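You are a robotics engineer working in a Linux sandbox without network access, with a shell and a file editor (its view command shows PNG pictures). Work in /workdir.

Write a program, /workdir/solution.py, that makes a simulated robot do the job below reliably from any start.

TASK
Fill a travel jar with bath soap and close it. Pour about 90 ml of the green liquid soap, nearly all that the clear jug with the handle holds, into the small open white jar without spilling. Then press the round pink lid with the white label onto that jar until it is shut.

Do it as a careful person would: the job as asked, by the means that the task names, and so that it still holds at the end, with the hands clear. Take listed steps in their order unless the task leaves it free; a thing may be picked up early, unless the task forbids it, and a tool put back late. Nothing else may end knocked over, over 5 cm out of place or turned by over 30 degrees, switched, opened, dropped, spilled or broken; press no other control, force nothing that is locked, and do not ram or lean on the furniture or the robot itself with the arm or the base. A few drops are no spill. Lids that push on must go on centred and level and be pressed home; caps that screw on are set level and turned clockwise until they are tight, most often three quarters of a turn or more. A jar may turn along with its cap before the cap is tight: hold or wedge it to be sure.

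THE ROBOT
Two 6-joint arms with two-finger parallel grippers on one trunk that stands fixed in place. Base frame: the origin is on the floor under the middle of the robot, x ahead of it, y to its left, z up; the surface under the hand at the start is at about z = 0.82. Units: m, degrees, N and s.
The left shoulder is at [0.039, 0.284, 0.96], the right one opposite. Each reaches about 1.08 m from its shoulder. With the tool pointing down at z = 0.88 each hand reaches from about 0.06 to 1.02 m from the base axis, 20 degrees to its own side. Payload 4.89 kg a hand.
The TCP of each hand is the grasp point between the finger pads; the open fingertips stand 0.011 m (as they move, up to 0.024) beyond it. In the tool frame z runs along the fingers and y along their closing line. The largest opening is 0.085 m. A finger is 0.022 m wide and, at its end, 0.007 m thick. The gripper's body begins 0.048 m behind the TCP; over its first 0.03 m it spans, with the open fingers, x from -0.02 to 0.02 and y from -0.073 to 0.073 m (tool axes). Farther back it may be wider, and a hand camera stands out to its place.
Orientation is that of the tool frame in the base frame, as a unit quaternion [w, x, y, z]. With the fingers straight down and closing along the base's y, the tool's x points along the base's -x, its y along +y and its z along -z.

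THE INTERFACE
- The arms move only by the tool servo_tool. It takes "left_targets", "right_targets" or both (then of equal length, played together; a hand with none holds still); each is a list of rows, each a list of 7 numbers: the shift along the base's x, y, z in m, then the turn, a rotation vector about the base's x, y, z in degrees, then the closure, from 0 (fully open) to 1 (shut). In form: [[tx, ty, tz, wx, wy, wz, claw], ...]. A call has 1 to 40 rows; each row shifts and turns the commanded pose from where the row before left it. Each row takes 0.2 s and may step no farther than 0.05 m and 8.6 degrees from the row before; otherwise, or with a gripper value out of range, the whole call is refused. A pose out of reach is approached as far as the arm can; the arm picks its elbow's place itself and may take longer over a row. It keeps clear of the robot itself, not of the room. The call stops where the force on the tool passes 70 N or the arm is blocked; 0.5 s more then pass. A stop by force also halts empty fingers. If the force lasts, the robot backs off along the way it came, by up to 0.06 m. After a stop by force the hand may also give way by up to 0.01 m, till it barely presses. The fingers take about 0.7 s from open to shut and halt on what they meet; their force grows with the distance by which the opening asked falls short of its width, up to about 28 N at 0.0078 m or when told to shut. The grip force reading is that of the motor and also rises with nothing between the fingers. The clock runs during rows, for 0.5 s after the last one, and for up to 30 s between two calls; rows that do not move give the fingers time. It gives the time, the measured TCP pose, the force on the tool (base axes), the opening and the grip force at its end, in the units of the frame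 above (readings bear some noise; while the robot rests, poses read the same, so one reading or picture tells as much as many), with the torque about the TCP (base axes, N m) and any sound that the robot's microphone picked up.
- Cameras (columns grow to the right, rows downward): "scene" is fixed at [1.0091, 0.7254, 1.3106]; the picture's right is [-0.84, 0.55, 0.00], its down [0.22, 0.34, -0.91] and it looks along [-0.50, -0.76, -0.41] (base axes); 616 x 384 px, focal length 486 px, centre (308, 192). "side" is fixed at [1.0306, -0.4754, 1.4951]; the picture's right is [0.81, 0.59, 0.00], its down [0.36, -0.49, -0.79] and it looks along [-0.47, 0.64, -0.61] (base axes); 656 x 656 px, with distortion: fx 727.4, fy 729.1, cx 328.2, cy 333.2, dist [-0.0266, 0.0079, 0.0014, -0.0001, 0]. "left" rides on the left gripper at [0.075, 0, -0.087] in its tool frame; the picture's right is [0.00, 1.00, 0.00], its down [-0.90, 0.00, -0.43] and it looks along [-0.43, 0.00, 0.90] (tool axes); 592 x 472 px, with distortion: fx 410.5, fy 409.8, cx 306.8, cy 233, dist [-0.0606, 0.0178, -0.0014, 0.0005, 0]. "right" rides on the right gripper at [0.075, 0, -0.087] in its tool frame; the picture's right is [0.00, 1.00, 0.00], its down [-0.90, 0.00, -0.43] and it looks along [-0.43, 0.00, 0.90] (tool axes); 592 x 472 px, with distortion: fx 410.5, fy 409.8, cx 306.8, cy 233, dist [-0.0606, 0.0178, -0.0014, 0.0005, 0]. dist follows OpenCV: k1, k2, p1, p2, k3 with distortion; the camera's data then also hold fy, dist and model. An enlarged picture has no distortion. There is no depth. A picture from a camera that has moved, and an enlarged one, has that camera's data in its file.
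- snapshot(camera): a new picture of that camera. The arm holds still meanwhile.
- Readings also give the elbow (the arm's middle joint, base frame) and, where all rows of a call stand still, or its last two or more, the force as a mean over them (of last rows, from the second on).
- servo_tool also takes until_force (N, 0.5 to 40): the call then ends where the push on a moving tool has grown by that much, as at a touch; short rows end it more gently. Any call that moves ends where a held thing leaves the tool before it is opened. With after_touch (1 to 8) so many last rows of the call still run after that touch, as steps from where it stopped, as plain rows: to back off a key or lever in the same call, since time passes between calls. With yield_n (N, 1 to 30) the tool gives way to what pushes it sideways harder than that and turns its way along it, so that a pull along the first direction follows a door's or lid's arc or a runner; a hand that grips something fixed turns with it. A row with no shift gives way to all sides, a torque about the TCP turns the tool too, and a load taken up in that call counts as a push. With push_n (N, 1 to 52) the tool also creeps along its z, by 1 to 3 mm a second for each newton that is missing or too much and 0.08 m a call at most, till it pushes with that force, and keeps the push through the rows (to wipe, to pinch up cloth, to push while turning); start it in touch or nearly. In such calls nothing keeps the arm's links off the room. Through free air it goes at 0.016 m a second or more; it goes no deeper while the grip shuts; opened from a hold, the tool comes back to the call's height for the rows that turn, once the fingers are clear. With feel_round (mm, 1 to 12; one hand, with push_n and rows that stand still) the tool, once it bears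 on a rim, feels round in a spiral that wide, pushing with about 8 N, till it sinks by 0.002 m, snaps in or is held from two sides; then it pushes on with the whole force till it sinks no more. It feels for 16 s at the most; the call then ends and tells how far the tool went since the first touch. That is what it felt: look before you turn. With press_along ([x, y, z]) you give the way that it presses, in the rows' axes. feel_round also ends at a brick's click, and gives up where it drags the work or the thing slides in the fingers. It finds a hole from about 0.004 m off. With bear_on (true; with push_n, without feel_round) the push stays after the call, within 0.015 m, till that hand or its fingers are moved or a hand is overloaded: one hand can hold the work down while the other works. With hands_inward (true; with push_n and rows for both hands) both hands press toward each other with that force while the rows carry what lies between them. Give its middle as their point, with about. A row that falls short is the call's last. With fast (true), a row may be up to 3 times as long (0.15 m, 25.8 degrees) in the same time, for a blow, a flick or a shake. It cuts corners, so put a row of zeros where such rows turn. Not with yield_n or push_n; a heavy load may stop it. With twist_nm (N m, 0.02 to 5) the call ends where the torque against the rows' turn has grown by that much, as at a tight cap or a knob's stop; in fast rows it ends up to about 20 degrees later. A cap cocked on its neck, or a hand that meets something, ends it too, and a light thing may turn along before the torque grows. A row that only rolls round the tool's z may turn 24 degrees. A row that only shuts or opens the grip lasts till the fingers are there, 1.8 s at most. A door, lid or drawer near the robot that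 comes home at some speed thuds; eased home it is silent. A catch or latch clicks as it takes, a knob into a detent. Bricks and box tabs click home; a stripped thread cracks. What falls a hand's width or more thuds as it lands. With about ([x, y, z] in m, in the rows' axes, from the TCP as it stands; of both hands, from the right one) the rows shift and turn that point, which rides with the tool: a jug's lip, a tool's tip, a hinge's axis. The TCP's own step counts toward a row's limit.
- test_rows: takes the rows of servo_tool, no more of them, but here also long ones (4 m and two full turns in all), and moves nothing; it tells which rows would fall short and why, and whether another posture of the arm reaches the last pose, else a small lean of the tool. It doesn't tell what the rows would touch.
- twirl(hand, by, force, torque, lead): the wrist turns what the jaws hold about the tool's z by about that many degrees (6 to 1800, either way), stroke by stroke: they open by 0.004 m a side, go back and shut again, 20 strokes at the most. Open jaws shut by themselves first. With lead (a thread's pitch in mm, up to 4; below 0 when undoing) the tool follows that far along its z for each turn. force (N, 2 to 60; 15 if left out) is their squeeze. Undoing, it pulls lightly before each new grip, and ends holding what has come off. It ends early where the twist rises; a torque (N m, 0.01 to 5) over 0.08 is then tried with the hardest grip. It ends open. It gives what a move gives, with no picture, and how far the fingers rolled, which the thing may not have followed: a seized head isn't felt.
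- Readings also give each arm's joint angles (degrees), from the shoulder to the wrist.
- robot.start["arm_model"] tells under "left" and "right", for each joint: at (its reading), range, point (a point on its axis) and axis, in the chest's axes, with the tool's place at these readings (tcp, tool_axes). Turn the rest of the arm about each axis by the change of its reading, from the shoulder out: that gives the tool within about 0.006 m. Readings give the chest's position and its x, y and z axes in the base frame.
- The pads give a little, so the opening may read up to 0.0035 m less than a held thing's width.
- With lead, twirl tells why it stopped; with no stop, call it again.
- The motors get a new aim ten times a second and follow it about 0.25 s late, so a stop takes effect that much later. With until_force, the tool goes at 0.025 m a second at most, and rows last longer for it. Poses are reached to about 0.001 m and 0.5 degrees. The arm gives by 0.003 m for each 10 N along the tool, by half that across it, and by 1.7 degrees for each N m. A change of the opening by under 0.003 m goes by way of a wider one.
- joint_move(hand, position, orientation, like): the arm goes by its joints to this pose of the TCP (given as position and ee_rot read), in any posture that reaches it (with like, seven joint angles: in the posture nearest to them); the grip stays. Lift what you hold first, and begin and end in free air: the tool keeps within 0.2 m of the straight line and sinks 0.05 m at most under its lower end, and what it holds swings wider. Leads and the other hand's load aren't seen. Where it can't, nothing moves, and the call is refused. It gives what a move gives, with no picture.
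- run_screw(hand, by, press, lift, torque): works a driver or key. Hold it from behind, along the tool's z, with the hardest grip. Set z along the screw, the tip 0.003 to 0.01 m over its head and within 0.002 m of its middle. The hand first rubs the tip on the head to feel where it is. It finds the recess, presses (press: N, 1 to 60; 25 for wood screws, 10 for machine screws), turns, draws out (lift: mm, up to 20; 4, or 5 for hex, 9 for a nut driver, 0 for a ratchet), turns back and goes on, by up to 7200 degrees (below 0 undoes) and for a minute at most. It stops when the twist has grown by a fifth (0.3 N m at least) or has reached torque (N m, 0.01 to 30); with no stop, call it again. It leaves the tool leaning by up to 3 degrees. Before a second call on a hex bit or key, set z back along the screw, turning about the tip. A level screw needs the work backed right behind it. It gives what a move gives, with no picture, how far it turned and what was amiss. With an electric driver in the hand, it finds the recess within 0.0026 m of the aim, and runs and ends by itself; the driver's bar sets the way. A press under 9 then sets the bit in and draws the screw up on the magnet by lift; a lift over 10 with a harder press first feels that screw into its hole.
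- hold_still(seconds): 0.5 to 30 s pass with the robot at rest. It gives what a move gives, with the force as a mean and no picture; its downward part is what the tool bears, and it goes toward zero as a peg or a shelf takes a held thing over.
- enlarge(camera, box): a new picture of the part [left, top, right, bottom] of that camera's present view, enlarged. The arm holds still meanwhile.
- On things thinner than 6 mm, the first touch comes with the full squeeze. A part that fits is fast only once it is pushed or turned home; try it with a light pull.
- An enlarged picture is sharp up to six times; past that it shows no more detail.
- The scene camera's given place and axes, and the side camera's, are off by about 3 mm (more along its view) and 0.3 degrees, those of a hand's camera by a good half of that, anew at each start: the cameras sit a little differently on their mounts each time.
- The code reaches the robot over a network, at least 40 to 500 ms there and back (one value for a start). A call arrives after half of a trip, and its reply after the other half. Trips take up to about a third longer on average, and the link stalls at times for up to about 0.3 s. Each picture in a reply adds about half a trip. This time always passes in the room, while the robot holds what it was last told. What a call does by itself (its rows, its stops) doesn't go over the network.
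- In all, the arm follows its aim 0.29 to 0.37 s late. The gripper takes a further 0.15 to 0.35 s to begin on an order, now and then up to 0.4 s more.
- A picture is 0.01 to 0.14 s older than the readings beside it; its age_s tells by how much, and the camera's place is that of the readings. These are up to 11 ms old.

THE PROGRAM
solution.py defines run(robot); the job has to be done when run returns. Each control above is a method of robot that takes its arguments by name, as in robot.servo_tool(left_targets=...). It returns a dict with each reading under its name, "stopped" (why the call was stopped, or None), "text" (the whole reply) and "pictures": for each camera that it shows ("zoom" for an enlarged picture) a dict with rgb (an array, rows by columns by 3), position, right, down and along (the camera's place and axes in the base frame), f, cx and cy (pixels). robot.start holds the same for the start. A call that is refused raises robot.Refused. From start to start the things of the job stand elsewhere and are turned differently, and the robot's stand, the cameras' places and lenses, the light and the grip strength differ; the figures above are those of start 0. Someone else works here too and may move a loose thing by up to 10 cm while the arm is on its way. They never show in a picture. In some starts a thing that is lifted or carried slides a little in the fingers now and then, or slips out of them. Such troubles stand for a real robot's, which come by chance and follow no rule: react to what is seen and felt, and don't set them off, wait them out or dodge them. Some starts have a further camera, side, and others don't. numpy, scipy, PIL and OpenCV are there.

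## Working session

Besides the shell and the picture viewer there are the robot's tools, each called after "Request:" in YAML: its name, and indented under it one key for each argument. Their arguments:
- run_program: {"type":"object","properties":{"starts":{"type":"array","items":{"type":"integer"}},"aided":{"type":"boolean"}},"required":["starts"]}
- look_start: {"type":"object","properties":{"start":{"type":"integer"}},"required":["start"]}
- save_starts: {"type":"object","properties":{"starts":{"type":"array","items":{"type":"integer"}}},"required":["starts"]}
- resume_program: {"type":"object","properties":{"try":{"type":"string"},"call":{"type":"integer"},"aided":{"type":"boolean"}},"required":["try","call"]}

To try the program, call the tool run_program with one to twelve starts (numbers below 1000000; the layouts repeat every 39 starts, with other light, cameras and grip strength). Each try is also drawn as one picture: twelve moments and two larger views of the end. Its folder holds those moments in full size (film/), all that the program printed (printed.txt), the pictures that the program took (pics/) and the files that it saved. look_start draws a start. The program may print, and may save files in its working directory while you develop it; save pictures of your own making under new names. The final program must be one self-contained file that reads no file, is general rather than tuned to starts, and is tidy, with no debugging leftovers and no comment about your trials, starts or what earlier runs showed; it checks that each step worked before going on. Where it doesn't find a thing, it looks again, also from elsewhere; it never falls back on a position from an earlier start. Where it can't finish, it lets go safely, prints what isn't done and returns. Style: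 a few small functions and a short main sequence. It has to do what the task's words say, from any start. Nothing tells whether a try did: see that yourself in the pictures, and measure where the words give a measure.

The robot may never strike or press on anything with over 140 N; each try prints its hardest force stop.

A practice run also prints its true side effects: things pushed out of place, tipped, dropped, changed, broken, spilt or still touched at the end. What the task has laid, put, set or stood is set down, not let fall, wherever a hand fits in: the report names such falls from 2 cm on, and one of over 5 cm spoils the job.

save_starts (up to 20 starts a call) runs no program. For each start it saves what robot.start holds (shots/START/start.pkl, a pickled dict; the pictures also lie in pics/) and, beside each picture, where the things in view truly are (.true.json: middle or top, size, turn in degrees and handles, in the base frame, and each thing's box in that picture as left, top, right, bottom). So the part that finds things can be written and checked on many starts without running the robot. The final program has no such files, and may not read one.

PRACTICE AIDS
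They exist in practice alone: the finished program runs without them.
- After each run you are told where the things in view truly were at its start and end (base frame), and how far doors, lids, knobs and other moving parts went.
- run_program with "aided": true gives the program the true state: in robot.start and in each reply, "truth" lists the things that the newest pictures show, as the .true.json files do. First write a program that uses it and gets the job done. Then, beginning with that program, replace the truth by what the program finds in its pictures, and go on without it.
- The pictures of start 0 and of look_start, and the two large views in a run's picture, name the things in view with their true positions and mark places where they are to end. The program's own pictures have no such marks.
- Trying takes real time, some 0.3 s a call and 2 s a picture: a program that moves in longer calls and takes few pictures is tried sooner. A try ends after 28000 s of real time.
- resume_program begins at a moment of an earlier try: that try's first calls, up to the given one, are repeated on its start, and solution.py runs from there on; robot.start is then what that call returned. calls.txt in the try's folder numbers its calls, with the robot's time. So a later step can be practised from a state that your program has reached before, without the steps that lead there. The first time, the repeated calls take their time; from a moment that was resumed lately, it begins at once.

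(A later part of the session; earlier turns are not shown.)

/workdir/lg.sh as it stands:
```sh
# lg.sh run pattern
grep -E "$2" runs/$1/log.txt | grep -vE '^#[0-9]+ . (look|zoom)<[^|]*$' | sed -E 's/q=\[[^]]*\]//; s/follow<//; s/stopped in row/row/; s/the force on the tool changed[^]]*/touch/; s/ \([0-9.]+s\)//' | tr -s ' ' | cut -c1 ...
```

Request:
run_program:
  starts: [0,2,5,7,8,10,15,21,23]
  aided: true

```text
start 0: the program ran to its end; ended at 212 s after 109 calls; force stops 0; side effects: none; picture: runs/008_start0/film.png
truly, at the start (base frame, m): water jug middle [0.726, 0.288, 0.883], turned -114.0 degrees; face cream jar middle [0.748, -0.034, 0.845], turned -166.0 degrees; lid middle [0.75, -0.18, 0.825], turned 0.0 degrees; jewelry cleaner start key middle [0.99, -0.208, 0.87], slid to -0.0 (shut 0.0, open 0.002); gold ring middle [0.94, -0.13, 0.823], turned 0.0 degrees
truly, at the end (base frame, m): water jug middle [0.726, 0.288, 0.883], turned -114.0 degrees; face cream jar middle [0.748, -0.034, 0.845], turned -166.0 degrees; hand towel middle [0.38, -0.666, 1.06], its own corners [[0.569, -0.655, 0.871], [0.193, -0.661, 0.874], [0.195, -0.685, 0.902], [0.554, -0.682, 0.905]], 5% lying open
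truly, parts that move: jewelry cleaner start key slides from 0 (shut) to 2 (open) mm: -0 at the start, -0 to -0 on the way, -0 at the end; hair dryer switch slides from 0 (shut) to 12 (open) mm: -0 at the start, -0 to -0 on the way, -0 at the end; makeup drawer slides from 0 (shut) to 370 (open) mm: 0 at the start, 0 to 0 on the way, 0 at the end; curling iron clamp turns from 0 (shut) to 18 (open) degrees: -0 at the start, -0 to -0 on the way, -0 at the end
Trying again, as the jug is no longer where it was.
Trying again, as the jug is no longer where it was.
Trying again, as the jug is no longer where it was.
Trying again, as the jug is no longer where it was.
Trying again, as the jug is no longer where it was.
The jar is neither filled nor shut: the jug is no longer where it was.

start 2: the program ran to its end; ended at 196 s after 102 calls; force stops 0; side effects: none; picture: runs/008_start2/film.png
truly, at the start (base frame, m): water jug middle [0.69, -0.001, 0.883], turned 75.0 degrees; face cream jar middle [0.888, -0.263, 0.845], turned -89.0 degrees; hand towel middle [0.38, -0.666, 1.06], its own corners [[0.569, -0.655, 0.871], [0.193, -0.661, 0.874], [0.195, -0.685, 0.902], [0.554, -0.682, 0.905]], 5% lying open; lid middle [0.75, -0.18, 0.825], turned 0.0 degrees
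truly, at the end (base frame, m): water jug middle [0.69, -0.002, 0.883], turned 75.0 degrees; face cream jar middle [0.889, -0.263, 0.845], turned -89.0 degrees; hand towel middle [0.38, -0.666, 1.06], its own corners [[0.569, -0.655, 0.871], [0.193, -0.661, 0.874], [0.195, -0.685, 0.902], [0.554, -0.682, 0.905]], 5% lying open
truly, parts that move: jewelry cleaner start key slides from 0 (shut) to 2 (open) mm: -0 at the start, -0 to -0 on the way, -0 at the end; curling iron clamp turns from 0 (shut) to 18 (open) degrees: -0 at the start, -0 to -0 on the way, -0 at the end; hair dryer switch slides from 0 (shut) to 12 (open) mm: -0 at the start, -0 to -0 on the way, -0 at the end; hair drawer slides from 0 (shut) to 370 (open) mm: 0 at the start, 0 to 0 on the way, 0 at the end; jewelry cleaner lid turns from 0 (shut) to 105 (open) degrees: -0 at the start, -0 to -0 on the way, -0 at the end; curling iron switch slides from 0 (shut) to 12 (open) mm: 0 at the start, 0 to 0 on the way, 0 at the end; nail lamp tray slides from 0 (shut) to 105 (open) mm: 0 at the start, 0 to 0 on the way, 0 at the end; nail lamp timer key slides from 0 (shut) to 2 (open) mm: -0 at the start, -0 to -0 on the way, -0 at the end
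The jar holds about 93 ml.
The jar is filled and shut.

start 5: the program ran to its end; ended at 301 s after 186 calls; force stops 0; side effects: none; picture: runs/008_start5/film.png
truly, at the start (base frame, m): water jug middle [0.623, 0.114, 0.883], turned -165.0 degrees; face cream jar middle [0.788, 0.013, 0.845], turned 2.0 degrees; lid middle [0.7, -0.18, 0.825], turned 0.0 degrees
truly, at the end (base frame, m): water jug middle [0.629, 0.068, 0.883], turned -176.0 degrees; face cream jar middle [0.789, 0.014, 0.845], turned 2.0 degrees; hand towel middle [0.33, -0.666, 1.06], its own corners [[0.519, -0.655, 0.871], [0.143, -0.661, 0.874], [0.145, -0.685, 0.902], [0.504, -0.682, 0.905]], 5% lying open
truly, parts that move: hair dryer switch slides from 0 (shut) to 12 (open) mm: -0 at the start, -0 to -0 on the way, -0 at the end; curling iron clamp turns from 0 (shut) to 18 (open) degrees: -0 at the start, -0 to -0 on the way, -0 at the end; jewelry cleaner start key slides from 0 (shut) to 2 (open) mm: -0 at the start, -0 to -0 on the way, -0 at the end; makeup drawer slides from 0 (shut) to 370 (open) mm: 0 at the start, 0 to 0 on the way, 0 at the end; jewelry cleaner lid turns from 0 (shut) to 105 (open) degrees: -0 at the start, -0 to -0 on the way, -0 at the end; hair drawer slides from 0 (shut) to 370 (open) mm: 0 at the start, 0 to 0 on the way, 0 at the end; curling iron switch slides from 0 (shut) to 12 (open) mm: 0 at the start, 0 to 0 on the way, 0 at the end; hand soap pump slides from 0 (shut) to 12 (open) mm: -0 at the start, -0 to -0 on the way, -0 at the end
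Trying again, as the left hand does not reach [  0.64   0.05   1.   284.54  72.28].
Trying again, as the jar is no longer under the jug.
The jar holds about 94 ml.
The jar is filled and shut.

start 7: the program ran to its end; ended at 320 s after 189 calls; force stops 0; side effects: none; picture: runs/008_start7/film.png
truly, at the start (base frame, m): water jug middle [0.713, 0.378, 0.883], turned 67.0 degrees; face cream jar middle [0.77, 0.177, 0.845], turned -61.0 degrees; lid middle [0.75, -0.18, 0.825], turned 0.0 degrees
truly, at the end (base frame, m): water jug middle [0.714, 0.376, 0.883], turned 67.0 degrees; face cream jar middle [0.77, 0.177, 0.845], turned -61.0 degrees; hand towel middle [0.38, -0.666, 1.06], its own corners [[0.569, -0.655, 0.871], [0.193, -0.661, 0.874], [0.195, -0.685, 0.902], [0.554, -0.682, 0.905]], 5% lying open
truly, parts that move: hair dryer switch slides from 0 (shut) to 12 (open) mm: -0 at the start, -0 to -0 on the way, -0 at the end; makeup drawer slides from 0 (shut) to 370 (open) mm: 0 at the start, 0 to 0 on the way, 0 at the end; curling iron clamp turns from 0 (shut) to 18 (open) degrees: -0 at the start, -0 to -0 on the way, -0 at the end; jewelry cleaner start key slides from 0 (shut) to 2 (open) mm: -0 at the start, -0 to -0 on the way, -0 at the end; curling iron switch slides from 0 (shut) to 12 (open) mm: 0 at the start, 0 to 0 on the way, 0 at the end; jewelry cleaner lid turns from 0 (shut) to 105 (open) degrees: -0 at the start, -0 to -0 on the way, -0 at the end; hair drawer slides from 0 (shut) to 370 (open) mm: 0 at the start, 0 to 0 on the way, 0 at the end
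The jar holds about 93 ml.
Trying again, as the right hand was held up: stopped in row 1 (right hand): the held thing left the tool; the commanded pose is now the measured one.
Trying again, as the lid is nowhere to be seen.
Trying again, as the lid is nowhere to be seen.
Trying again, as the lid is nowhere to be seen.
Trying again, as the lid is nowhere to be seen.
The jar is filled but not shut: the lid is nowhere to be seen.

start 8: the program ran to its end; ended at 241 s after 137 calls; force stops 0; side effects: jug tipped; spilled 79 ml or g; cream jar was pushed out of place; something was spilt; picture: runs/008_start8/film.png
truly, at the start (base frame, m): water jug middle [0.714, 0.28, 0.883], turned 77.0 degrees; face cream jar middle [0.873, -0.228, 0.845], turned 73.0 degrees; hand towel middle [0.38, -0.616, 1.06], its own corners [[0.569, -0.605, 0.871], [0.193, -0.611, 0.874], [0.195, -0.635, 0.902], [0.554, -0.632, 0.905]], 5% lying open; sink stopper middle [0.92, 0.265, 0.835], turned 0.0 degrees; lid middle [0.75, -0.13, 0.825], turned 0.0 degrees; sponge middle [0.95, 0.11, 0.836]
truly, at the end (base frame, m): water jug middle [0.476, 0.304, 0.037], turned 69.0 degrees; face cream jar middle [0.689, 0.002, 0.845], turned 133.0 degrees; hand towel middle [0.38, -0.616, 1.06], its own corners [[0.569, -0.605, 0.871], [0.193, -0.611, 0.874], [0.195, -0.635, 0.902], [0.554, -0.632, 0.905]], 5% lying open
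truly, parts that move: hair dryer switch slides from 0 (shut) to 12 (open) mm: -0 at the start, -0 to -0 on the way, -0 at the end; jewelry cleaner start key slides from 0 (shut) to 2 (open) mm: -0 at the start, -0 to -0 on the way, -0 at the end; jewelry cleaner lid turns from 0 (shut) to 105 (open) degrees: -0 at the start, -0 to -0 on the way, -0 at the end; hair drawer slides from 0 (shut) to 370 (open) mm: 0 at the start, 0 to 0 on the way, 0 at the end; nail lamp tray slides from 0 (shut) to 105 (open) mm: 0 at the start, 0 to 0 on the way, 0 at the end; curling iron clamp turns from 0 (shut) to 18 (open) degrees: -0 at the start, -0 to -0 on the way, -0 at the end; curling iron switch slides from 0 (shut) to 12 (open) mm: 0 at the start, 0 to 0 on the way, 0 at the end; makeup drawer slides from 0 (shut) to 370 (open) mm: 0 at the start, 0 to 0 on the way, 0 at the end
Trying again, as the left hand was held up: stopped in row 16 (left hand): the held thing left the tool; the commanded pose is now the measured one.
Trying again, as the jug is nowhere to be seen.
Trying again, as the jug is nowhere to be seen.
Trying again, as the jug is nowhere to be seen.
Trying again, as the jug is nowhere to be seen.
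The jar is neither filled nor shut: the jug is nowhere to be seen.

start 10: the program ran to its end; ended at 168 s after 96 calls; force stops 0; side effects: none; picture: runs/008_start10/film.png
truly, at the start (base frame, m): water jug middle [0.608, -0.065, 0.883], turned -171.0 degrees; face cream jar middle [0.739, -0.015, 0.845], turned -2.0 degrees; lid middle [0.65, -0.23, 0.825], turned 0.0 degrees
truly, at the end (base frame, m): water jug middle [0.607, -0.063, 0.883], turned -171.0 degrees; face cream jar middle [0.738, -0.015, 0.845], turned -2.0 degrees; hand towel middle [0.28, -0.716, 1.06], its own corners [[0.469, -0.705, 0.871], [0.093, -0.711, 0.874], [0.095, -0.735, 0.902], [0.454, -0.732, 0.905]], 5% lying open
truly, parts that move: curling iron clamp turns from 0 (shut) to 18 (open) degrees: -0 at the start, -0 to -0 on the way, -0 at the end; jewelry cleaner start key slides from 0 (shut) to 2 (open) mm: -0 at the start, -0 to -0 on the way, -0 at the end; hair dryer switch slides from 0 (shut) to 12 (open) mm: -0 at the start, -0 to -0 on the way, -0 at the end; jewelry cleaner lid turns from 0 (shut) to 105 (open) degrees: -0 at the start, -0 to -0 on the way, -0 at the end; hair drawer slides from 0 (shut) to 370 (open) mm: 0 at the start, 0 to 0 on the way, 0 at the end; curling iron switch slides from 0 (shut) to 12 (open) mm: 0 at the start, 0 to 0 on the way, 0 at the end; hand soap pump slides from 0 (shut) to 12 (open) mm: -0 at the start, -0 to -0 on the way, -0 at the end
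The jar holds about 89 ml.
The jar is filled and shut.

start 15: the program ran to its end; ended at 246 s after 110 calls; force stops 0; side effects: none; picture: runs/008_start15/film.png
truly, at the start (base frame, m): water jug middle [0.634, 0.077, 0.883], turned -102.0 degrees; face cream jar middle [0.798, 0.079, 0.845], turned -106.0 degrees; lid middle [0.7, -0.18, 0.825], turned 0.0 degrees
truly, at the end (base frame, m): water jug middle [0.634, 0.077, 0.883], turned -102.0 degrees; face cream jar middle [0.798, 0.079, 0.845], turned -106.0 degrees; hand towel middle [0.33, -0.666, 1.06], its own corners [[0.519, -0.655, 0.871], [0.143, -0.661, 0.874], [0.145, -0.685, 0.902], [0.504, -0.682, 0.905]], 5% lying open; lid middle [0.7, -0.18, 0.825], turned 0.0 degrees
truly, parts that move: hair dryer switch slides from 0 (shut) to 12 (open) mm: -0 at the start, -0 to -0 on the way, -0 at the end; curling iron clamp turns from 0 (shut) to 18 (open) degrees: -0 at the start, -0 to -0 on the way, -0 at the end; jewelry cleaner start key slides from 0 (shut) to 2 (open) mm: -0 at the start, -0 to -0 on the way, -0 at the end; jewelry cleaner lid turns from 0 (shut) to 105 (open) degrees: -0 at the start, -0 to -0 on the way, -0 at the end; curling iron switch slides from 0 (shut) to 12 (open) mm: 0 at the start, 0 to 0 on the way, 0 at the end
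Trying again, as the jug is no longer where it was.
Trying again, as the jug is no longer where it was.
Trying again, as the jug is no longer where it was.
Trying again, as the jug is no longer where it was.
Trying again, as the jug is no longer where it was.
The jar is neither filled nor shut: the jug is no longer where it was.

start 21: the program ran to its end; ended at 180 s after 111 calls; force stops 0; side effects: none; picture: runs/008_start21/film.png
truly, at the start (base frame, m): water jug middle [0.687, -0.026, 0.883], turned 151.0 degrees; face cream jar middle [0.801, 0.106, 0.845], turned -92.0 degrees; lid middle [0.75, -0.18, 0.825], turned 0.0 degrees; powder brush middle [0.94, 0.5, 0.89], turned 0.0 degrees; sink stopper middle [0.92, 0.215, 0.835], turned 0.0 degrees
truly, at the end (base frame, m): water jug middle [0.689, -0.024, 0.883], turned 152.0 degrees; face cream jar middle [0.801, 0.106, 0.845], turned -92.0 degrees; hand towel middle [0.38, -0.666, 1.06], its own corners [[0.569, -0.655, 0.871], [0.193, -0.661, 0.874], [0.195, -0.685, 0.902], [0.554, -0.682, 0.905]], 5% lying open
truly, parts that move: jewelry cleaner start key slides from 0 (shut) to 2 (open) mm: -0 at the start, -0 to -0 on the way, -0 at the end; curling iron clamp turns from 0 (shut) to 18 (open) degrees: -0 at the start, -0 to -0 on the way, -0 at the end; jewelry cleaner lid turns from 0 (shut) to 105 (open) degrees: -0 at the start, -0 to -0 on the way, -0 at the end; hair drawer slides from 0 (shut) to 370 (open) mm: 0 at the start, 0 to 0 on the way, 0 at the end; hair dryer switch slides from 0 (shut) to 12 (open) mm: -0 at the start, -0 to -0 on the way, -0 at the end; curling iron switch slides from 0 (shut) to 12 (open) mm: 0 at the start, 0 to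 0 on the way, 0 at the end; makeup drawer slides from 0 (shut) to 370 (open) mm: 0 at the start, 0 to 0 on the way, 0 at the end; washcloth drawer slides from 0 (shut) to 370 (open) mm: -0 at the start, -0 to -0 on the way, -0 at the end
The jar holds about 91 ml.
The jar is filled and shut.

start 23: the program ran to its end; ended at 390 s after 228 calls; force stops 0; side effects: cream jar/cap on the floor; picture: runs/008_start23/film.png
truly, at the start (base frame, m): water jug middle [0.72, 0.24, 0.883], turned 0.0 degrees; face cream jar middle [0.6, 0.168, 0.845], turned 154.0 degrees; lid middle [0.65, -0.13, 0.825], turned 0.0 degrees
truly, at the end (base frame, m): water jug middle [0.719, 0.245, 0.883], turned 0.0 degrees; face cream jar middle [0.6, 0.168, 0.845], turned 154.0 degrees; hand towel middle [0.28, -0.616, 1.06], its own corners [[0.469, -0.605, 0.871], [0.093, -0.611, 0.874], [0.095, -0.635, 0.902], [0.454, -0.632, 0.905]], 5% lying open
truly, parts that move: jewelry cleaner start key slides from 0 (shut) to 2 (open) mm: -0 at the start, -0 to -0 on the way, -0 at the end; hair dryer switch slides from 0 (shut) to 12 (open) mm: -0 at the start, -0 to -0 on the way, -0 at the end; curling iron clamp turns from 0 (shut) to 18 (open) degrees: -0 at the start, -0 to -0 on the way, -0 at the end; curling iron switch slides from 0 (shut) to 12 (open) mm: 0 at the start, 0 to 0 on the way, 0 at the end; makeup drawer slides from 0 (shut) to 370 (open) mm: 0 at the start, 0 to 0 on the way, 0 at the end; jewelry cleaner lid turns from 0 (shut) to 105 (open) degrees: -0 at the start, -0 to -0 on the way, -0 at the end; hair drawer slides from 0 (shut) to 370 (open) mm: 0 at the start, 0 to 0 on the way, 0 at the end
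Trying again, as the jug has slid far in the fingers.
The jar holds about 91 ml.
Trying again, as the right hand was held up: stopped in row 10 (right hand): the held thing left the tool; the commanded pose is now the measured one.
Trying again, as the right hand was held up: stopped in row 4 (right hand): the held thing left the tool; the commanded pose is now the measured one.
Trying again, as the lid is nowhere to be seen.
Trying again, as the lid is nowhere to be seen.
Trying again, as the lid is nowhere to be seen.
The jar is filled but not shut: the lid is nowhere to be seen.
```

```bash
cd /workdir && echo ---8; sh lg.sh 008_start8 'take_jug|carry|pick_up|close_in|jug_slipped|put_at|set_down' 230 | head -30; echo ---7;  sh lg.sh 008_start7 'pick_up|close_in|put_at|set_down|jug_slipped True' 250 | head -30; echo ---23;  sh lg.sh 008_start23 'grip<take_jug|pick_up|close_in|put_at|set_down|jug_slipped True' 250 | head -40
```

```text
---8
#20 r move<close_in t=31.8 p=[0.8891, -0.2572, 0.9098] w=0.0851 F=[0.0, 0.3, 0.3] 
#22 r move<pick_up t=34.2 p=[0.8718, -0.2293, 0.8894] w=0.0851 F=[-0.3, -0.5, 0.1] 
#23 r move<pick_up t=36.1 p=[0.8743, -0.2279, 0.8602] w=0.0851 F=[-0.4, -0.5, -0.2] 
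#24 r grip<pick_up<bring_in_reach t=38.5 p=[0.8739, -0.2282, 0.8603] w=0.0632 F=[-0.1, -0.2, -0.8] | jar ([0.874, -0.228, 0.845], 73.0, 0)
#25 r move<pick_up t=40.6 p=[0.8873, -0.2574, 0.9896] w=0.0632 F=[0.3, 0.4, -0.9] | jar ([0.887, -0.257, 0.964], 73.0, 1)
#26 r move<put_at t=43.7 p=[0.72, 0.0027, 0.9896] w=0.0632 F=[-0.6, -0.7, -0.7] | jar ([0.719, 0.002, 0.964], 133.0, 1)
#27 r move<put_at t=45.6 p=[0.6899, 0.0021, 0.8793] w=0.0632 F=[0.6, -0.1, -0.5] | jar ([0.689, 0.002, 0.854], 133.0, 0)
#28 r set_down<put_at t=47.3 p=[0.6894, 0.0021, 0.8701] w=0.0632 F=[0.5, 0.1, 0.7] ['row 6 (right hand): touch] | jar ([0.689, 0.002, 0.845], 133.0, 0)
#29 r grip<set_down<put_at t=48.8 p=[0.6894, 0.0021, 0.8701] w=0.0854 F=[-0.7, -0.4, 0.0] 
#30 r move<set_down t=50.3 p=[0.6901, 0.0016, 0.9404] w=0.0854 F=[0.8, -0.1, -0.2] 
#33 l move<take_jug t=57.4 p=[0.6247, 0.2999, 1.0234] w=0.0511 F=[0.2, -0.9, -0.5] 
#34 l move<take_jug t=58.6 p=[0.6247, 0.3, 0.9722] w=0.0511 F=[0.8, 0.2, 0.5] 
#36 l move<take_jug t=62.4 p=[0.6574, 0.2938, 0.9117] w=0.0511 F=[-0.3, 0.6, -0.1] 
#37 l grip<take_jug<fill_jar t=64.3 p=[0.6574, 0.2938, 0.9116] w=0.0096 F=[-0.3, -0.4, 0.3] | jug ([0.714, 0.28, 0.883], 76.0, 0)
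#38 l move<carry t=65.8 p=[0.6577, 0.2924, 0.9724] w=0.0096 F=[-0.5, -0.6, -2.2] | jug ([0.711, 0.28, 0.935], 77.0, 7)
 jug_slipped True held [-2. -1. 0.8] -37.2 true [-0. -0.1 -1.4] -36.8 tilt 7
#40 l move<carry t=68.9 p=[0.6586, 0.2913, 0.9697] w=0.0096 F=[0.4, -0.6, -1.4] | jug ([0.716, 0.278, 0.94], 77.0, 0)
 jug_slipped False held [-2. -1. 0.8] -37.2 true [-0.5 0.3 -0.9] -37.0 tilt 0
#42 l move<carry t=74.9 p=[0.6893, 0.2352, 1.0256] w=0.0 F=[0.0, -0.4, 0.5] ['heard: thud', 'row 16 (left hand): the held thing left the tool; the commanded pose is now the measured '] | jug ([0.545, 0.3, 0.065], -109.0, 92)
---7
 jug_slipped True held [0.9 1.7 0.2] -35.6 true [ 4.8 -0.5 -0.9] -34.3 tilt 4
#64 l set_down<fill_jar t=106.9 p=[0.6617, 0.3987, 0.9146] w=0.0096 F=[0.9, 0.4, 0.0] ['row 8 (left hand): touch] | jug ([0.713, 0.377, 0.883], 67.0, 1)
#65 l grip<set_down<fill_jar t=108.6 p=[0.6619, 0.3985, 0.9147] w=0.0508 F=[-0.4, 0.2, 0.4] | jug ([0.714, 0.376, 0.883], 67.0, 0)
#66 l move<set_down t=110.1 p=[0.6238, 0.4138, 0.9704] w=0.0508 F=[0.8, 0.3, 0.2] 
#80 r move<close_in t=131.6 p=[0.7838, -0.1799, 0.9081] w=0.0852 F=[0.3, 0.2, -0.2] 
#82 r move<pick_up t=133.2 p=[0.7494, -0.1762, 0.8667] w=0.0852 F=[0.5, 0.2, -0.1] 
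#83 r move<pick_up t=135.4 p=[0.7526, -0.1812, 0.8362] w=0.0852 F=[0.2, -0.7, 0.9] 
#84 r grip<pick_up<bring_in_reach t=137.4 p=[0.753, -0.1814, 0.8366] w=0.0724 F=[0.6, 0.0, -0.5] | lid ([0.75, -0.181, 0.825], 0.0, 0)
#85 r move<pick_up t=139.9 p=[0.7814, -0.1784, 0.9938] w=0.0724 F=[0.5, -0.1, 0.5] | lid ([0.779, -0.178, 0.982], 0.0, 1)
#86 r move<put_at t=142.1 p=[0.7491, 0.003, 0.9874] w=0.0606 F=[0.6, -1.0, 0.4] ['heard: thud'] | lid ([0.744, 0.017, 0.856], -38.0, 93)
#87 r move<put_at t=143.1 p=[0.7487, 0.0028, 0.9869] w=0.0002 F=[0.6, -0.9, 0.4] ['row 1 (right hand): the held thing left the tool; the commanded pose is now the measured '] | lid ([0.768, 0.049, 0.825], -35.0, 180)
---23
#20 l grip<take_jug<fill_jar t=33.1 p=[0.7188, 0.2955, 0.9118] w=0.0097 F=[0.5, 0.9, -0.1] | jug ([0.72, 0.24, 0.883], 1.0, 0)
 jug_slipped True held [ 17.7 -0.6 -17.4] -45.0 true [ 21.7 -0.2 -17. ] -43.9 tilt 14
#29 l set_down<fill_jar t=49.2 p=[0.7193, 0.295, 0.9384] w=0.01 F=[0.4, 0.2, 0.7] ['row 9 (left hand): touch] | jug ([0.72, 0.24, 0.883], 0.0, 1)
#30 l grip<set_down<fill_jar t=51.2 p=[0.7193, 0.2949, 0.9385] w=0.0514 F=[0.0, 0.3, -0.7] | jug ([0.72, 0.239, 0.883], 1.0, 0)
#31 l move<set_down t=52.7 p=[0.7197, 0.3454, 0.9874] w=0.0514 F=[-0.1, -0.8, -0.4] 
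#53 l grip<take_jug<fill_jar t=88.5 p=[0.7184, 0.2972, 0.9124] w=0.0093 F=[-0.1, 0.5, 0.3] | jug ([0.719, 0.24, 0.883], 1.0, 0)
#96 l set_down<fill_jar t=163.8 p=[0.719, 0.2956, 0.9203] w=0.0093 F=[0.1, 0.3, -0.4] ['row 7 (left hand): touch] | jug ([0.72, 0.241, 0.887], 1.0, 4)
#97 l grip<set_down<fill_jar t=165.7 p=[0.7192, 0.2959, 0.9202] w=0.0516 F=[0.4, 0.6, 0.1] | jug ([0.719, 0.245, 0.883], 0.0, 0)
#98 l move<set_down t=167.3 p=[0.7184, 0.3316, 0.9796] w=0.0516 F=[0.0, -1.0, 0.6] 
#112 r move<close_in t=190.7 p=[0.6843, -0.1297, 0.9109] w=0.0851 F=[-0.3, -1.0, -0.5] 
#114 r move<pick_up t=192.4 p=[0.6536, -0.1282, 0.8654] w=0.0851 F=[0.1, -1.1, -0.1] 
#115 r move<pick_up t=194.3 p=[0.6515, -0.1309, 0.836] w=0.0851 F=[1.1, 0.0, -0.8] 
#116 r grip<pick_up<shut_jar t=196.4 p=[0.6515, -0.1309, 0.8362] w=0.072 F=[0.9, -0.3, 1.2] | lid ([0.65, -0.131, 0.825], 0.0, 0)
#117 r move<pick_up t=198.8 p=[0.6835, -0.1297, 0.9888] w=0.072 F=[-0.3, -0.7, 1.4] | lid ([0.682, -0.13, 0.977], 0.0, 0)
#134 r move<close_in t=228.9 p=[0.6997, -0.0708, 0.9099] w=0.0854 F=[-0.5, -0.1, -0.4] 
#136 r move<pick_up t=231.5 p=[0.6687, -0.0712, 0.8647] w=0.0854 F=[-0.6, -0.8, 1.0] 
#137 r move<pick_up t=233.4 p=[0.6672, -0.0717, 0.8366] w=0.0854 F=[0.6, -0.7, 0.1] 
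#138 r grip<pick_up<shut_jar t=235.6 p=[0.6672, -0.0719, 0.8368] w=0.0721 F=[0.8, -0.4, -0.4] 
#139 r move<pick_up t=237.9 p=[0.6998, -0.0721, 0.9887] w=0.0721 F=[0.9, -0.4, -0.5] | lid ([0.698, -0.072, 0.977], 21.0, 1)
#143 r move<close_in t=245.0 p=[0.5828, 0.1401, 0.9094] w=0.0721 F=[-0.6, -0.4, 0.3] | lid ([0.583, 0.141, 0.897], -99.0, 1)
#148 r move<close_in t=249.2 p=[0.5837, 0.1394, 0.9092] w=0.0721 F=[0.7, -0.2, -0.7] | lid ([0.585, 0.141, 0.897], -99.0, 1)
#153 r move<close_in t=253.3 p=[0.5851, 0.1406, 0.9195] w=0.0282 F=[0.2, -0.8, -0.2] ['row 4 (right hand): the held thing left the tool; the commanded pose is now the measured ']
```

```bash
cd /workdir && echo ---5; sh lg.sh 008_start5 'grip<take_jug|carry|jug_slipped|set_down|soap_in' 200 | head -50; echo ---0; sh lg.sh 008_start0 'take_jug|fit' 200 | head -9;  echo ---15; sh lg.sh 008_start15 'take_jug|fit' 200 | head -9
```

```text
---5
#20 l grip<take_jug<fill_jar t=30.8 p=[0.637, 0.0568, 0.9132] w=0.0097 F=[0.9, -0.3, 0.7] | jug ([0.623, 0.113, 0.883], -166.0, 0)
#21 l move<carry t=32.2 p=[0.6375, 0.0556, 0.9727] w=0.0099 F=[0.0, -1.0, 2.0] | jug ([0.629, 0.093, 0.894], -165.0, 13)
 jug_slipped True held [ 21.7 2.2 -23.4] -46.8 true [ 28.5 1.5 -26.4] -42.8 tilt 13
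#23 l move<carry t=36.9 p=[0.6356, 0.0536, 1.0028] w=0.0099 F=[0.7, -0.7, -1.0] | jug ([0.628, 0.086, 0.92], -165.0, 24)
 jug_slipped True held [ 27. 1.2 -16.7] -72.3 true [ 29. 0.5 -16.5] -70.8 tilt 24
#25 l move<carry t=40.6 p=[0.6367, 0.0498, 1.0043] w=0.0099 F=[-0.1, 0.6, -1.7] ['left hand out of reach, approached as far as the arm can: row 4 (row 4: joint 3 at its end (1 is at '] | jug ([0.627, 
#26 l move<carry t=41.5 p=[0.6363, 0.0505, 1.0037] w=0.0099 F=[0.3, 0.7, -1.7] ['left hand out of reach, approached as far as the arm can: row 1 (row 1: joint 3 at its end (1 is at '] | jug ([0.626, 0
#27 l move<carry t=42.4 p=[0.6356, 0.0513, 1.0037] w=0.0099 F=[0.0, 0.2, -2.3] ['left hand out of reach, approached as far as the arm can: row 1 (row 1: joint 3 at its end (1 is at '] | jug ([0.625, 0
#28 l move<carry t=43.2 p=[0.6348, 0.0522, 1.003] w=0.0099 F=[-0.2, -0.2, -2.8] ['left hand out of reach, approached as far as the arm can: row 1 (row 1: joint 3 at its end (1 is at '] | jug ([0.625, 
#29 l move<carry t=44.1 p=[0.6341, 0.0525, 1.0024] w=0.0099 F=[0.2, 0.1, -2.1] ['left hand out of reach, approached as far as the arm can: row 1 (row 1: joint 3 at its end (1 is at '] | jug ([0.624, 0
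#30 l move<carry t=45.0 p=[0.6336, 0.0532, 1.0023] w=0.0099 F=[-0.6, 0.8, -1.8] ['left hand out of reach, approached as far as the arm can: row 1 (row 1: joint 3 at its end (1 is at '] | jug ([0.624, 
#51 l grip<take_jug<fill_jar t=84.1 p=[0.6377, 0.0098, 0.9126] w=0.0094 F=[-0.8, 0.0, -0.2] 
#52 l move<carry t=85.4 p=[0.6375, 0.009, 0.9716] w=0.0094 F=[-0.6, -0.5, -2.1] | jug ([0.633, 0.068, 0.941], -176.0, 0)
#53 l look<carry<fill_jar | jug ([0.633, 0.068, 0.942], -176.0, 0)
 jug_slipped False held [0. 0. 0.] -30.0 true [-0.9 -0.7 -0.8] -29.7 tilt 0
#54 l move<carry t=89.5 p=[0.6313, 0.0551, 1.0685] w=0.0094 F=[0.7, 0.7, -1.5] | jug ([0.631, 0.072, 1.002], -180.0, 49)
 jug_slipped True held [-2.5 1.1 -3.1] -35.0 true [-1.8 -0.2 -3.2] -34.5 tilt 49
#56 l move<carry t=93.1 p=[0.6303, 0.0533, 1.07] w=0.0094 F=[0.1, -0.9, -0.9] | jug ([0.63, 0.075, 1.005], -180.0, 45)
#57 l look<carry<fill_jar | jug ([0.63, 0.074, 1.005], -180.0, 45)
 jug_slipped False held [-2.5 1.1 -3.1] -35.0 true [-1. -0.4 -3.1] -34.7 tilt 45
#58 l move<carry t=98.3 p=[0.7918, -0.0442, 1.0487] w=0.0102 F=[-0.3, -0.7, -1.8] | jug ([0.792, -0.037, 0.977], 180.0, 56)
 jug_slipped False held [-2.5 1.1 -3.1] -35.0 true [-1.6 0.2 -7.1] -36.1 tilt 56
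 soap_in 0.0 rim=0.87
 soap_in 0.0 rim=0.29
 jug_slipped False held [-2.5 1.1 -3.1] -35.0 true [-2.1 -0.5 -6.5] -36.7 tilt 65
 soap_in 0.0 rim=0.24
 jug_slipped False held [-2.5 1.1 -3.1] -35.0 true [-1.6 0.1 -6.8] -36.3 tilt 72
 soap_in 0.0 rim=0.26
 jug_slipped False held [-2.5 1.1 -3.1] -35.0 true [-1.6 -0.6 -5.9] -36.3 tilt 75
 soap_in 0.0 rim=0.34
 jug_slipped False held [-2.5 1.1 -3.1] -35.0 true [-1.7 -0.5 -6.5] -36.1 tilt 77
#77 l move<carry t=124.1 p=[0.629, 0.052, 1.0701] w=0.0102 F=[0.0, -0.8, -1.9] | jug ([0.629, 0.072, 1.001], -180.0, 47)
#78 l look<carry<fill_jar | jug ([0.629, 0.072, 1.001], -180.0, 46)
 jug_slipped False held [-2.5 1.1 -3.1] -35.0 true [-2. -0.1 -6.8] -35.9 tilt 46
#79 l move<carry t=127.8 p=[0.6356, 0.0047, 0.9719] w=0.0097 F=[0.5, 0.7, -2.3] | jug ([0.631, 0.066, 0.934], -176.0, 4)
#80 l look<carry<fill_jar | jug ([0.631, 0.065, 0.934], -176.0, 4)
 jug_slipped True held [-3.6 1.4 -5.2] -40.1 true [-1.1 -0.4 -6.5] -39.2 tilt 4
#81 l move<carry t=130.4 p=[0.6363, 0.0044, 0.974] w=0.0097 F=[0.2, 0.2, -1.8] | jug ([0.632, 0.068, 0.942], -177.0, 1)
 jug_slipped False held [-3.6 1.4 -5.2] -40.1 true [-3.7 -0.5 -5.3] -41.1 tilt 1
#83 l move<carry t=133.3 p=[0.6364, 0.004, 0.9345] w=0.0097 F=[-0.7, -0.3, -2.0] | jug ([0.632, 0.068, 0.902], -176.0, 1)
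 jug_slipped False held [-3.6 1.4 -5.2] -40.1 true [-3.7 -0.1 -6. ] -41.1 tilt 1
#85 l set_down<fill_jar t=137.3 p=[0.6346, 0.0043, 0.9152] w=0.0097 F=[0.5, 0.1, 1.2] ['row 9 (left hand): touch] | jug ([0.63, 0.068, 0.883], -176.0, 1)
#86 l grip<set_down<fill_jar t=139.1 p=[0.6346, 0.0043, 0.9151] w=0.0511 F=[-0.2, 0.2, 0.1] | jug ([0.63, 0.069, 0.883], -176.0, 0)
#87 l move<set_down t=140.6 p=[0.6378, -0.0409, 0.9678] w=0.0511 F=[-0.2, -0.5, 0.4] 
#108 l grip<take_jug<fill_jar t=178.3 p=[0.636, 0.0087, 0.9105] w=0.0096 F=[-0.1, -0.7, 0.4] | jug ([0.631, 0.069, 0.883], -175.0, 0)
#109 l move<carry t=179.8 p=[0.6337, 0.0106, 0.9727] w=0.0096 F=[0.0, -0.2, -2.0] | jug ([0.628, 0.071, 0.944], -175.0, 0)
 jug_slipped False held [0. 0. 0.] -30.0 true [-2.6 -1.7 -0.8] -29.8 tilt 0
#111 l move<carry t=183.9 p=[0.6276, 0.054, 1.0666] w=0.0096 F=[0.1, -0.2, -1.5] | jug ([0.626, 0.077, 1.004], -179.0, 45)
 jug_slipped False held [0. 0. 0.] -30.0 true [-2.8 -1.5 -0.2] -30.4 tilt 45
#113 l move<carry t=188.2 p=[0.7933, -0.0444, 1.046] w=0.0101 F=[0.2, -0.5, -1.5] | jug ([0.793, -0.04, 0.975], -180.0, 60)
---0
 fit jar_match [ 0.7493 -0.034 0.82 0. 0. ] q=0.89
 fit jug_match [0.7106 0.2932 0.82 0. 0. ] q=0.61
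 fit jug_match [0.7102 0.2932 0.82 0. 0. ] q=0.66
 fit handle_match [ 0.7102 0.2932 0.82 336.3875 0. ] q=0.97
#15 l move<take_jug t=28.1 p=[0.7958, 0.2573, 1.0291] w=0.0512 F=[0.3, -0.3, -0.2] 
#16 l move<take_jug t=29.3 p=[0.7967, 0.255, 0.9804] w=0.0512 F=[-0.2, -0.4, -0.3] 
 fit jug_match [ 0.7083 0.2977 0.82 336.3875 0. ] q=0.24
 fit jar_match [ 0.7494 -0.0338 0.82 0. 0. ] q=0.90
 fit jug_match [0.7105 0.2933 0.82 0. 0. ] q=0.59
---15
 fit jar_match [0.799 0.0827 0.82 0. 0. ] q=0.90
 fit jug_match [0.6134 0.0805 0.82 0. 0. ] q=0.70
 fit jug_match [0.6134 0.0804 0.82 0. 0. ] q=0.70
 fit handle_match [ 0.6134 0.0804 0.82 347.253 0. ] q=0.96
#15 l move<take_jug t=31.5 p=[0.7067, 0.0582, 1.0299] w=0.0512 F=[0.1, 0.1, 0.0] 
#16 l move<take_jug t=32.7 p=[0.7057, 0.06, 0.9792] w=0.0512 F=[0.3, -0.1, 0.2] 
 fit jug_match [ 0.5984 0.0849 0.82 347.253 0. ] q=0.10
 fit jar_match [0.7986 0.0825 0.82 0. 0. ] q=0.90
 fit jug_match [0.6134 0.0804 0.82 0. 0. ] q=0.71
```

```bash
cd /workdir && for r in runs/00[3-8]*; do echo "$r: left=$(grep -c 'left the tool' $r/log.txt) thud=$(grep -c thud $r/log.txt) snap=$(grep -c snap $r/log.txt) slips=$(grep -c 'jug_slipped True' $r/log.txt)"; done 2>&1; sed -n 1,3p runs/006_start3/log.txt | cut -c1-300; sh lg.sh 008_start23 '^#(11[7-9]|14[0-9]|15[0-3]) |label_match|fit jar_match' 250 | tail -24
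```

```text
grep: runs/003_start21/log.txt: No such file or directory
grep: runs/003_start21/log.txt: No such file or directory
grep: runs/003_start21/log.txt: No such file or directory
grep: runs/003_start21/log.txt: No such file or directory
runs/003_start21: left= thud= snap= slips=
grep: runs/003_start9/log.txt: No such file or directory
grep: runs/003_start9/log.txt: No such file or directory
grep: runs/003_start9/log.txt: No such file or directory
grep: runs/003_start9/log.txt: No such file or directory
runs/003_start9: left= thud= snap= slips=
grep: runs/004_start9/log.txt: No such file or directory
grep: runs/004_start9/log.txt: No such file or directory
grep: runs/004_start9/log.txt: No such file or directory
grep: runs/004_start9/log.txt: No such file or directory
runs/004_start9: left= thud= snap= slips=
grep: runs/005_start9/log.txt: No such file or directory
grep: runs/005_start9/log.txt: No such file or directory
grep: runs/005_start9/log.txt: No such file or directory
grep: runs/005_start9/log.txt: No such file or directory
runs/005_start9: left= thud= snap= slips=
grep: runs/006_start0/log.txt: No such file or directory
grep: runs/006_start0/log.txt: No such file or directory
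grep: runs/006_start0/log.txt: No such file or directory
grep: runs/006_start0/log.txt: No such file or directory
runs/006_start0: left= thud= snap= slips=
grep: runs/006_start1/log.txt: No such file or directory
grep: runs/006_start1/log.txt: No such file or directory
grep: runs/006_start1/log.txt: No such file or directory
grep: runs/006_start1/log.txt: No such file or directory
runs/006_start1: left= thud= snap= slips=
grep: runs/006_start10/log.txt: No such file or directory
grep: runs/006_start10/log.txt: No such file or directory
grep: runs/006_start10/log.txt: No such file or directory
grep: runs/006_start10/log.txt: No such file or directory
runs/006_start10: left= thud= snap= slips=
grep: runs/006_start15/log.txt: No such file or directory
grep: runs/006_start15/log.txt: No such file or directory
grep: runs/006_start15/log.txt: No such file or directory
grep: runs/006_start15/log.txt: No such file or directory
runs/006_start15: left= thud= snap= slips=
grep: runs/006_start17/log.txt: No such file or directory
grep: runs/006_start17/log.txt: No such file or directory
grep: runs/006_start17/log.txt: No such file or directory
grep: runs/006_start17/log.txt: No such file or directory
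runs/006_start17: left= thud= snap= slips=
grep: runs/006_start2/log.txt: No such file or directory
grep: runs/006_start2/log.txt: No such file or directory
grep: runs/006_start2/log.txt: No such file or directory
grep: runs/006_start2/log.txt: No such file or directory
runs/006_start2: left= thud= snap= slips=
grep: runs/006_start22/log.txt: No such file or directory
grep: runs/006_start22/log.txt: No such file or directory
grep: runs/006_start22/log.txt: No such file or directory
grep: runs/006_start22/log.txt: No such file or directory
runs/006_start22: left= thud= snap= slips=
grep: runs/006_start3/log.txt: No such file or directory
grep: runs/006_start3/log.txt: No such file or directory
grep: runs/006_start3/log.txt: No such file or directory
grep: runs/006_start3/log.txt: No such file or directory
runs/006_start3: left= thud= snap= slips=
grep: runs/006_start5/log.txt: No such file or directory
grep: runs/006_start5/log.txt: No such file or directory
grep: runs/006_start5/log.txt: No such file or directory
grep: runs/006_start5/log.txt: No such file or directory
runs/006_start5: left= thud= snap= slips=
grep: runs/006_start7/log.txt: No such file or directory
grep: runs/006_start7/log.txt: No such file or directory
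grep: runs/006_start7/log.txt: No such file or directory
grep: runs/006_start7/log.txt: No such file or directory
runs/006_start7: left= thud= snap= slips=
runs/007_start1: left=0 thud=0 snap=1 slips=2
runs/007_start5: left=2 thud=2 snap=1 slips=2
runs/007_start8: left=0 thud=0 snap=1 slips=0
runs/008_start0: left=0 thud=0 snap=0 slips=0
runs/008_start10: left=0 thud=0 snap=1 slips=0
runs/008_start15: left=0 thud=0 snap=0 slips=0
runs/008_start2: left=0 thud=0 snap=1 slips=0
runs/008_start21: left=0 thud=0 snap=1 slips=0
runs/008_start23: left=2 thud=2 snap=0 slips=1
runs/008_start5: left=0 thud=0 snap=1 slips=6
runs/008_start7: left=1 thud=1 snap=0 slips=1
runs/008_start8: left=1 thud=1 snap=0 slips=1
#117 r move<pick_up t=198.8 p=[0.6835, -0.1297, 0.9888] w=0.072 F=[-0.3, -0.7, 1.4] | lid ([0.682, -0.13, 0.977], 0.0, 0)
#118 r move<approach t=201.2 p=[0.6485, -0.0302, 0.989] w=0.0 F=[-0.1, -1.0, -0.3] ['heard: thud', 'row 10 (right hand): the held thing left the tool; the commanded pose is now the measured'] | lid ([0.666, -0.072, 0.825], 21.0, 0)
#119 r grip t=203.0 p=[0.6483, -0.0299, 0.9895] w=0.0508 F=[-0.6, -0.5, -0.9] 
 fit label_match [ 0.6684 -0.072 0.82 0. 0. ] q=0.77
 fit jar_match [ 0.6613 -0.0814 0.82 0. 0. ] q=-0.18
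 fit jar_match [0.6017 0.167 0.82 0. 0. ] q=0.95
 fit label_match [ 0.6677 -0.0718 0.82 0. 0. ] q=0.75
 fit label_match [ 0.6681 -0.0719 0.818 179.9986 0. ] q=0.76
#140 r move<approach t=242.6 p=[0.5866, 0.1402, 0.9919] w=0.0721 F=[0.4, 0.4, 0.2] | lid ([0.587, 0.141, 0.98], -99.0, 1)
 fit jar_match [0.5991 0.1676 0.82 0. 0. ] q=0.91
#143 r move<close_in t=245.0 p=[0.5828, 0.1401, 0.9094] w=0.0721 F=[-0.6, -0.4, 0.3] | lid ([0.583, 0.141, 0.897], -99.0, 1)
 fit jar_match [ 0.5987 0.1672 0.8219 60.0019 0. ] q=0.18
#145 r move<approach t=246.9 p=[0.5828, 0.1389, 0.991] w=0.0721 F=[1.1, 0.1, 0.7] | lid ([0.583, 0.14, 0.979], -99.0, 1)
 fit jar_match [0.5991 0.1673 0.82 0. 0. ] q=0.93
#148 r move<close_in t=249.2 p=[0.5837, 0.1394, 0.9092] w=0.0721 F=[0.7, -0.2, -0.7] | lid ([0.585, 0.141, 0.897], -99.0, 1)
 fit jar_match [ 0.5988 0.1675 0.822 60.1004 0. ] q=0.17
#150 r move<approach t=251.1 p=[0.5827, 0.1397, 0.9893] w=0.0703 F=[-0.3, -0.6, 0.0] | lid ([0.583, 0.141, 0.973], -109.0, 0)
#152 r zoom<spot<approach | lid ([0.584, 0.141, 0.973], -109.0, 0)
 fit jar_match [0.5992 0.1676 0.82 0. 0. ] q=0.92
#153 r move<close_in t=253.3 p=[0.5851, 0.1406, 0.9195] w=0.0282 F=[0.2, -0.8, -0.2] ['row 4 (right hand): the held thing left the tool; the commanded pose is now the measured ']
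 fit jar_match [0.6015 0.1673 0.82 0. 0. ] q=0.94
 fit jar_match [0.6016 0.1676 0.82 0. 0. ] q=0.95
 fit jar_match [0.6016 0.1674 0.82 0. 0. ] q=0.95
 fit jar_match [0.6016 0.1674 0.82 0. 0. ] q=0.95sed: can't read runs/006_start3/log.txt: No such file or directory
```

```bash
cd /workdir && head -c 1800 runs/006_start7/printed.txt; echo; for r in runs/006*; do echo "$r $(grep -c 'left the tool' $r/printed.txt $r/calls.txt | tr '\n' ' ' | sed 's/runs[^:]*://g') $(tail -1 $r/calls.txt | cut -c1-100)"; done; head -5 runs/008_start8/calls.txt | cut -c1-200; sh lg.sh 007_start1 'carry t|jug_slipped True' 200 | head
```

```text
#1 servo right [play<follow<move] t=2.0 p=[0.6463, -0.1989, 1.2474] w=0.0852 F=[-0.2, -0.1, -0.1] q=[43, 61, 89, 8]  | jug ([0.713, 0.378, 0.883], 67.0, 0) | jar ([0.77, 0.177, 0.845], -61.0, 0) | lid ([0.75, -0.18, 0.825], 0.0, 0)
#2 snaps right []
#3 servo left [play<follow<move] t=4.2 p=[0.645, 0.2523, 1.2455] w=0.0851 F=[-0.1, 0.5, -0.1] q=[48, 63, 90, 3] 
#4 snaps left []
#5 servo right [follow<move<park] t=6.7 p=[0.4193, -0.3822, 1.1172] w=0.0852 F=[-1.0, -0.6, 0.1] q=[111, 89, 90, -16] 
#6 servo left [follow<move<top_look] t=9.2 p=[0.7601, 0.3974, 1.1151] w=0.0851 F=[-0.4, -0.7, 0.4] q=[41, 64, 81, 31] 
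#7 servo left [follow<move<top_look] t=10.1 p=[0.7635, 0.4031, 1.1157] w=0.0851 F=[0.8, 0.1, -0.3] q=[40, 63, 81, 31] 
#8 snaps left [top_look]
#9 enlar left [zoom]
PLAN left (30, 270, array([  0.4558,   0.1216,   1.1045, 190.    ,  42.    ]))
#10 servo right [follow<move<park] t=11.3 p=[0.4203, -0.38, 1.1204] w=0.0852 F=[0.8, 0.6, -0.7] q=[110, 89, 90, -15] 
#11 servo left [play<follow<move] t=14.4 p=[0.6212, 0.4183, 1.0267] w=0.0513 F=[0.4, 0.0, 0.4] q=[119, 140, 69, -42] 
#12 servo left [play<follow<move] t=15.6 p=[0.6217, 0.4153, 0.97] w=0.0513 F=[-0.1, 1.3, -0.6] q=[124, 150, 69, -42] 
#13 snaps left []
#14 servo left [play<follow] t=19.5 p=[0.6553, 0.4035, 0.9077] w=0.0513 F=[-1.0, -0.2, -0.7] q=[123, 161, 70, -38] 
#15 snaps left []
#16 servo left [play<grip] t=21.5 p=[0.6553, 0.4037, 0.9077] w=0.0099 F=[0.5, -0.4, 0.2] q=[123, 161, 70, -38]  | jug ([0.714, 0.378, 0.883], 66.0, 0) in left [-43.2   1.  -53.4] lean 29.9
#17 snaps left []
#18 servo left [play<follow<move] t=23.8 p=[0.6547, 0.403, 0.9786] w=0.0099 F=[0.3, 0.4, -1.8] q=[118, 149, 70, -39]  | jug ([0.713, 0.377, 0.953], 66.0, 0) in left [-42.6   1.2 -54. ] lean 29.9
#19 servo left [play<follow<mo
runs/006_start0 0 0  73 110.3 s snapshot
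runs/006_start1 0 0  79 164.6 s snapshot
runs/006_start10 0 0  97 143.2 s snapshot
runs/006_start15 0 0  8 9.4 s enlarge
runs/006_start17 0 0  75 139.2 s snapshot
runs/006_start2 0 0  74 125.2 s snapshot
runs/006_start22 0 0  97 126.1 s snapshot
runs/006_start3 0 0  79 152.7 s snapshot
runs/006_start5 0 0  79 111.0 s snapshot
runs/006_start7 0 0  69 95.6 s snapshot
1 2.5 s servo_tool
2 4.5 s servo_tool
3 4.5 s snapshot
4 4.9 s enlarge
5 7.4 s servo_tool
#20 l move<carry t=42.4 p=[0.6437, 0.284, 0.9715] w=0.0097 F=[0.4, -0.2, -1.9] | jug ([0.624, 0.23, 0.941], -20.0, 0)
#22 l move<carry t=54.9 p=[0.5886, 0.179, 1.0495] w=0.0097 F=[-1.0, -0.5, -2.4] | jug ([0.61, 0.2, 0.992], 136.0, 35)
#23 l move<carry t=58.4 p=[0.6182, 0.1788, 1.0673] w=0.0097 F=[-0.5, -0.3, -1.5] | jug ([0.619, 0.198, 1.005], 180.0, 45)
#25 l move<carry t=65.6 p=[0.7415, -0.1075, 1.0467] w=0.0098 F=[0.1, 0.3, -1.8] | jug ([0.742, -0.105, 0.974], 180.0, 58)
 jug_slipped True held [-5.8 2.2 -9.2] -34.3 true [-0.2 0.3 -8.7] -33.4 tilt 58
#27 l move<carry t=70.0 p=[0.7401, -0.1102, 1.0563] w=0.0098 F=[0.0, -0.2, -0.9] | jug ([0.74, -0.103, 0.984], -180.0, 55)
#55 l move<carry t=120.1 p=[0.6166, 0.1749, 1.0775] w=0.0098 F=[0.2, 0.0, -0.6] | jug ([0.617, 0.195, 1.007], -180.0, 44)
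#57 l move<carry t=132.1 p=[0.5885, 0.2849, 1.0086] w=0.0098 F=[-0.1, 0.2, -0.9] | jug ([0.611, 0.235, 0.961], 24.0, 11)
#58 l move<carry t=135.6 p=[0.6486, 0.2934, 0.9858] w=0.0098 F=[0.4, -1.1, -1.1] | jug ([0.629, 0.237, 0.944], -19.0, 6)
 jug_slipped True held [ -4.1 0.8 -10. ] -40.3 true [ 0.6 0.1 -8.8] -39.8 tilt 5
```

```bash
cd /workdir && ls runs/008_start8/pics | grep png | tr '\n' ' ' | cut -c1-600; echo; ls runs/008_start5/pics | grep png | head -16| tr '\n' ' '; echo; ls runs/008_start0/pics | grep png | head -14| tr '\n' ' '; echo; ls runs/008_start7/pics | grep png | tr '\n' ' ' | cut -c300-900
```

```text
000_left.png 000_right.png 000_scene.png 000_side.png 003_right.png 004_zoom.png 008_left.png 009_zoom.png 013_left.png 014_zoom.png 015_zoom.png 019_right.png 022_right.png 023_zoom.png 025_right.png 043_left.png 048_left.png 051_left.png 058_right.png 059_zoom.png 063_left.png 067_right.png 071_left.png 074_left.png 077_right.png 081_right.png 082_zoom.png 087_left.png 091_right.png 094_left.png 097_left.png 101_right.png 105_right.png 106_zoom.png 110_left.png 113_right.png 118_left.png 120_left.png 124_right.png 127_right.png 128_zoom.png 132_left.png 135_right.png 139_left.png 141_left.pn

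000_left.png 000_right.png 000_scene.png 000_side.png 003_right.png 004_zoom.png 009_left.png 010_zoom.png 014_left.png 015_zoom.png 016_zoom.png 022_left.png 027_left.png 030_left.png 044_right.png 045_zoom.png 
000_left.png 000_right.png 000_scene.png 000_side.png 003_right.png 004_zoom.png 008_left.png 009_zoom.png 013_left.png 014_zoom.png 015_zoom.png 021_left.png 026_right.png 027_zoom.png 
png 052_zoom.png 054_zoom.png 057_zoom.png 059_zoom.png 061_zoom.png 065_zoom.png 069_left.png 072_left.png 074_left.png 077_left.png 087_right.png 088_zoom.png 089_zoom.png 093_right.png 095_right.png 096_zoom.png 098_right.png 112_right.png 113_zoom.png 116_left.png 121_right.png 126_left.png 128_left.png 132_right.png 136_right.png 137_zoom.png 140_left.png 144_right.png 148_left.png 151_left.png 155_right.png 160_right.png 161_zoom.png 164_left.png 168_right.png 172_left.png 174_left.png 179_right.png 183_right.png 184_zoom.png 187_left.png 191_right.png 194_left.png 196_left.png 199_right.
```

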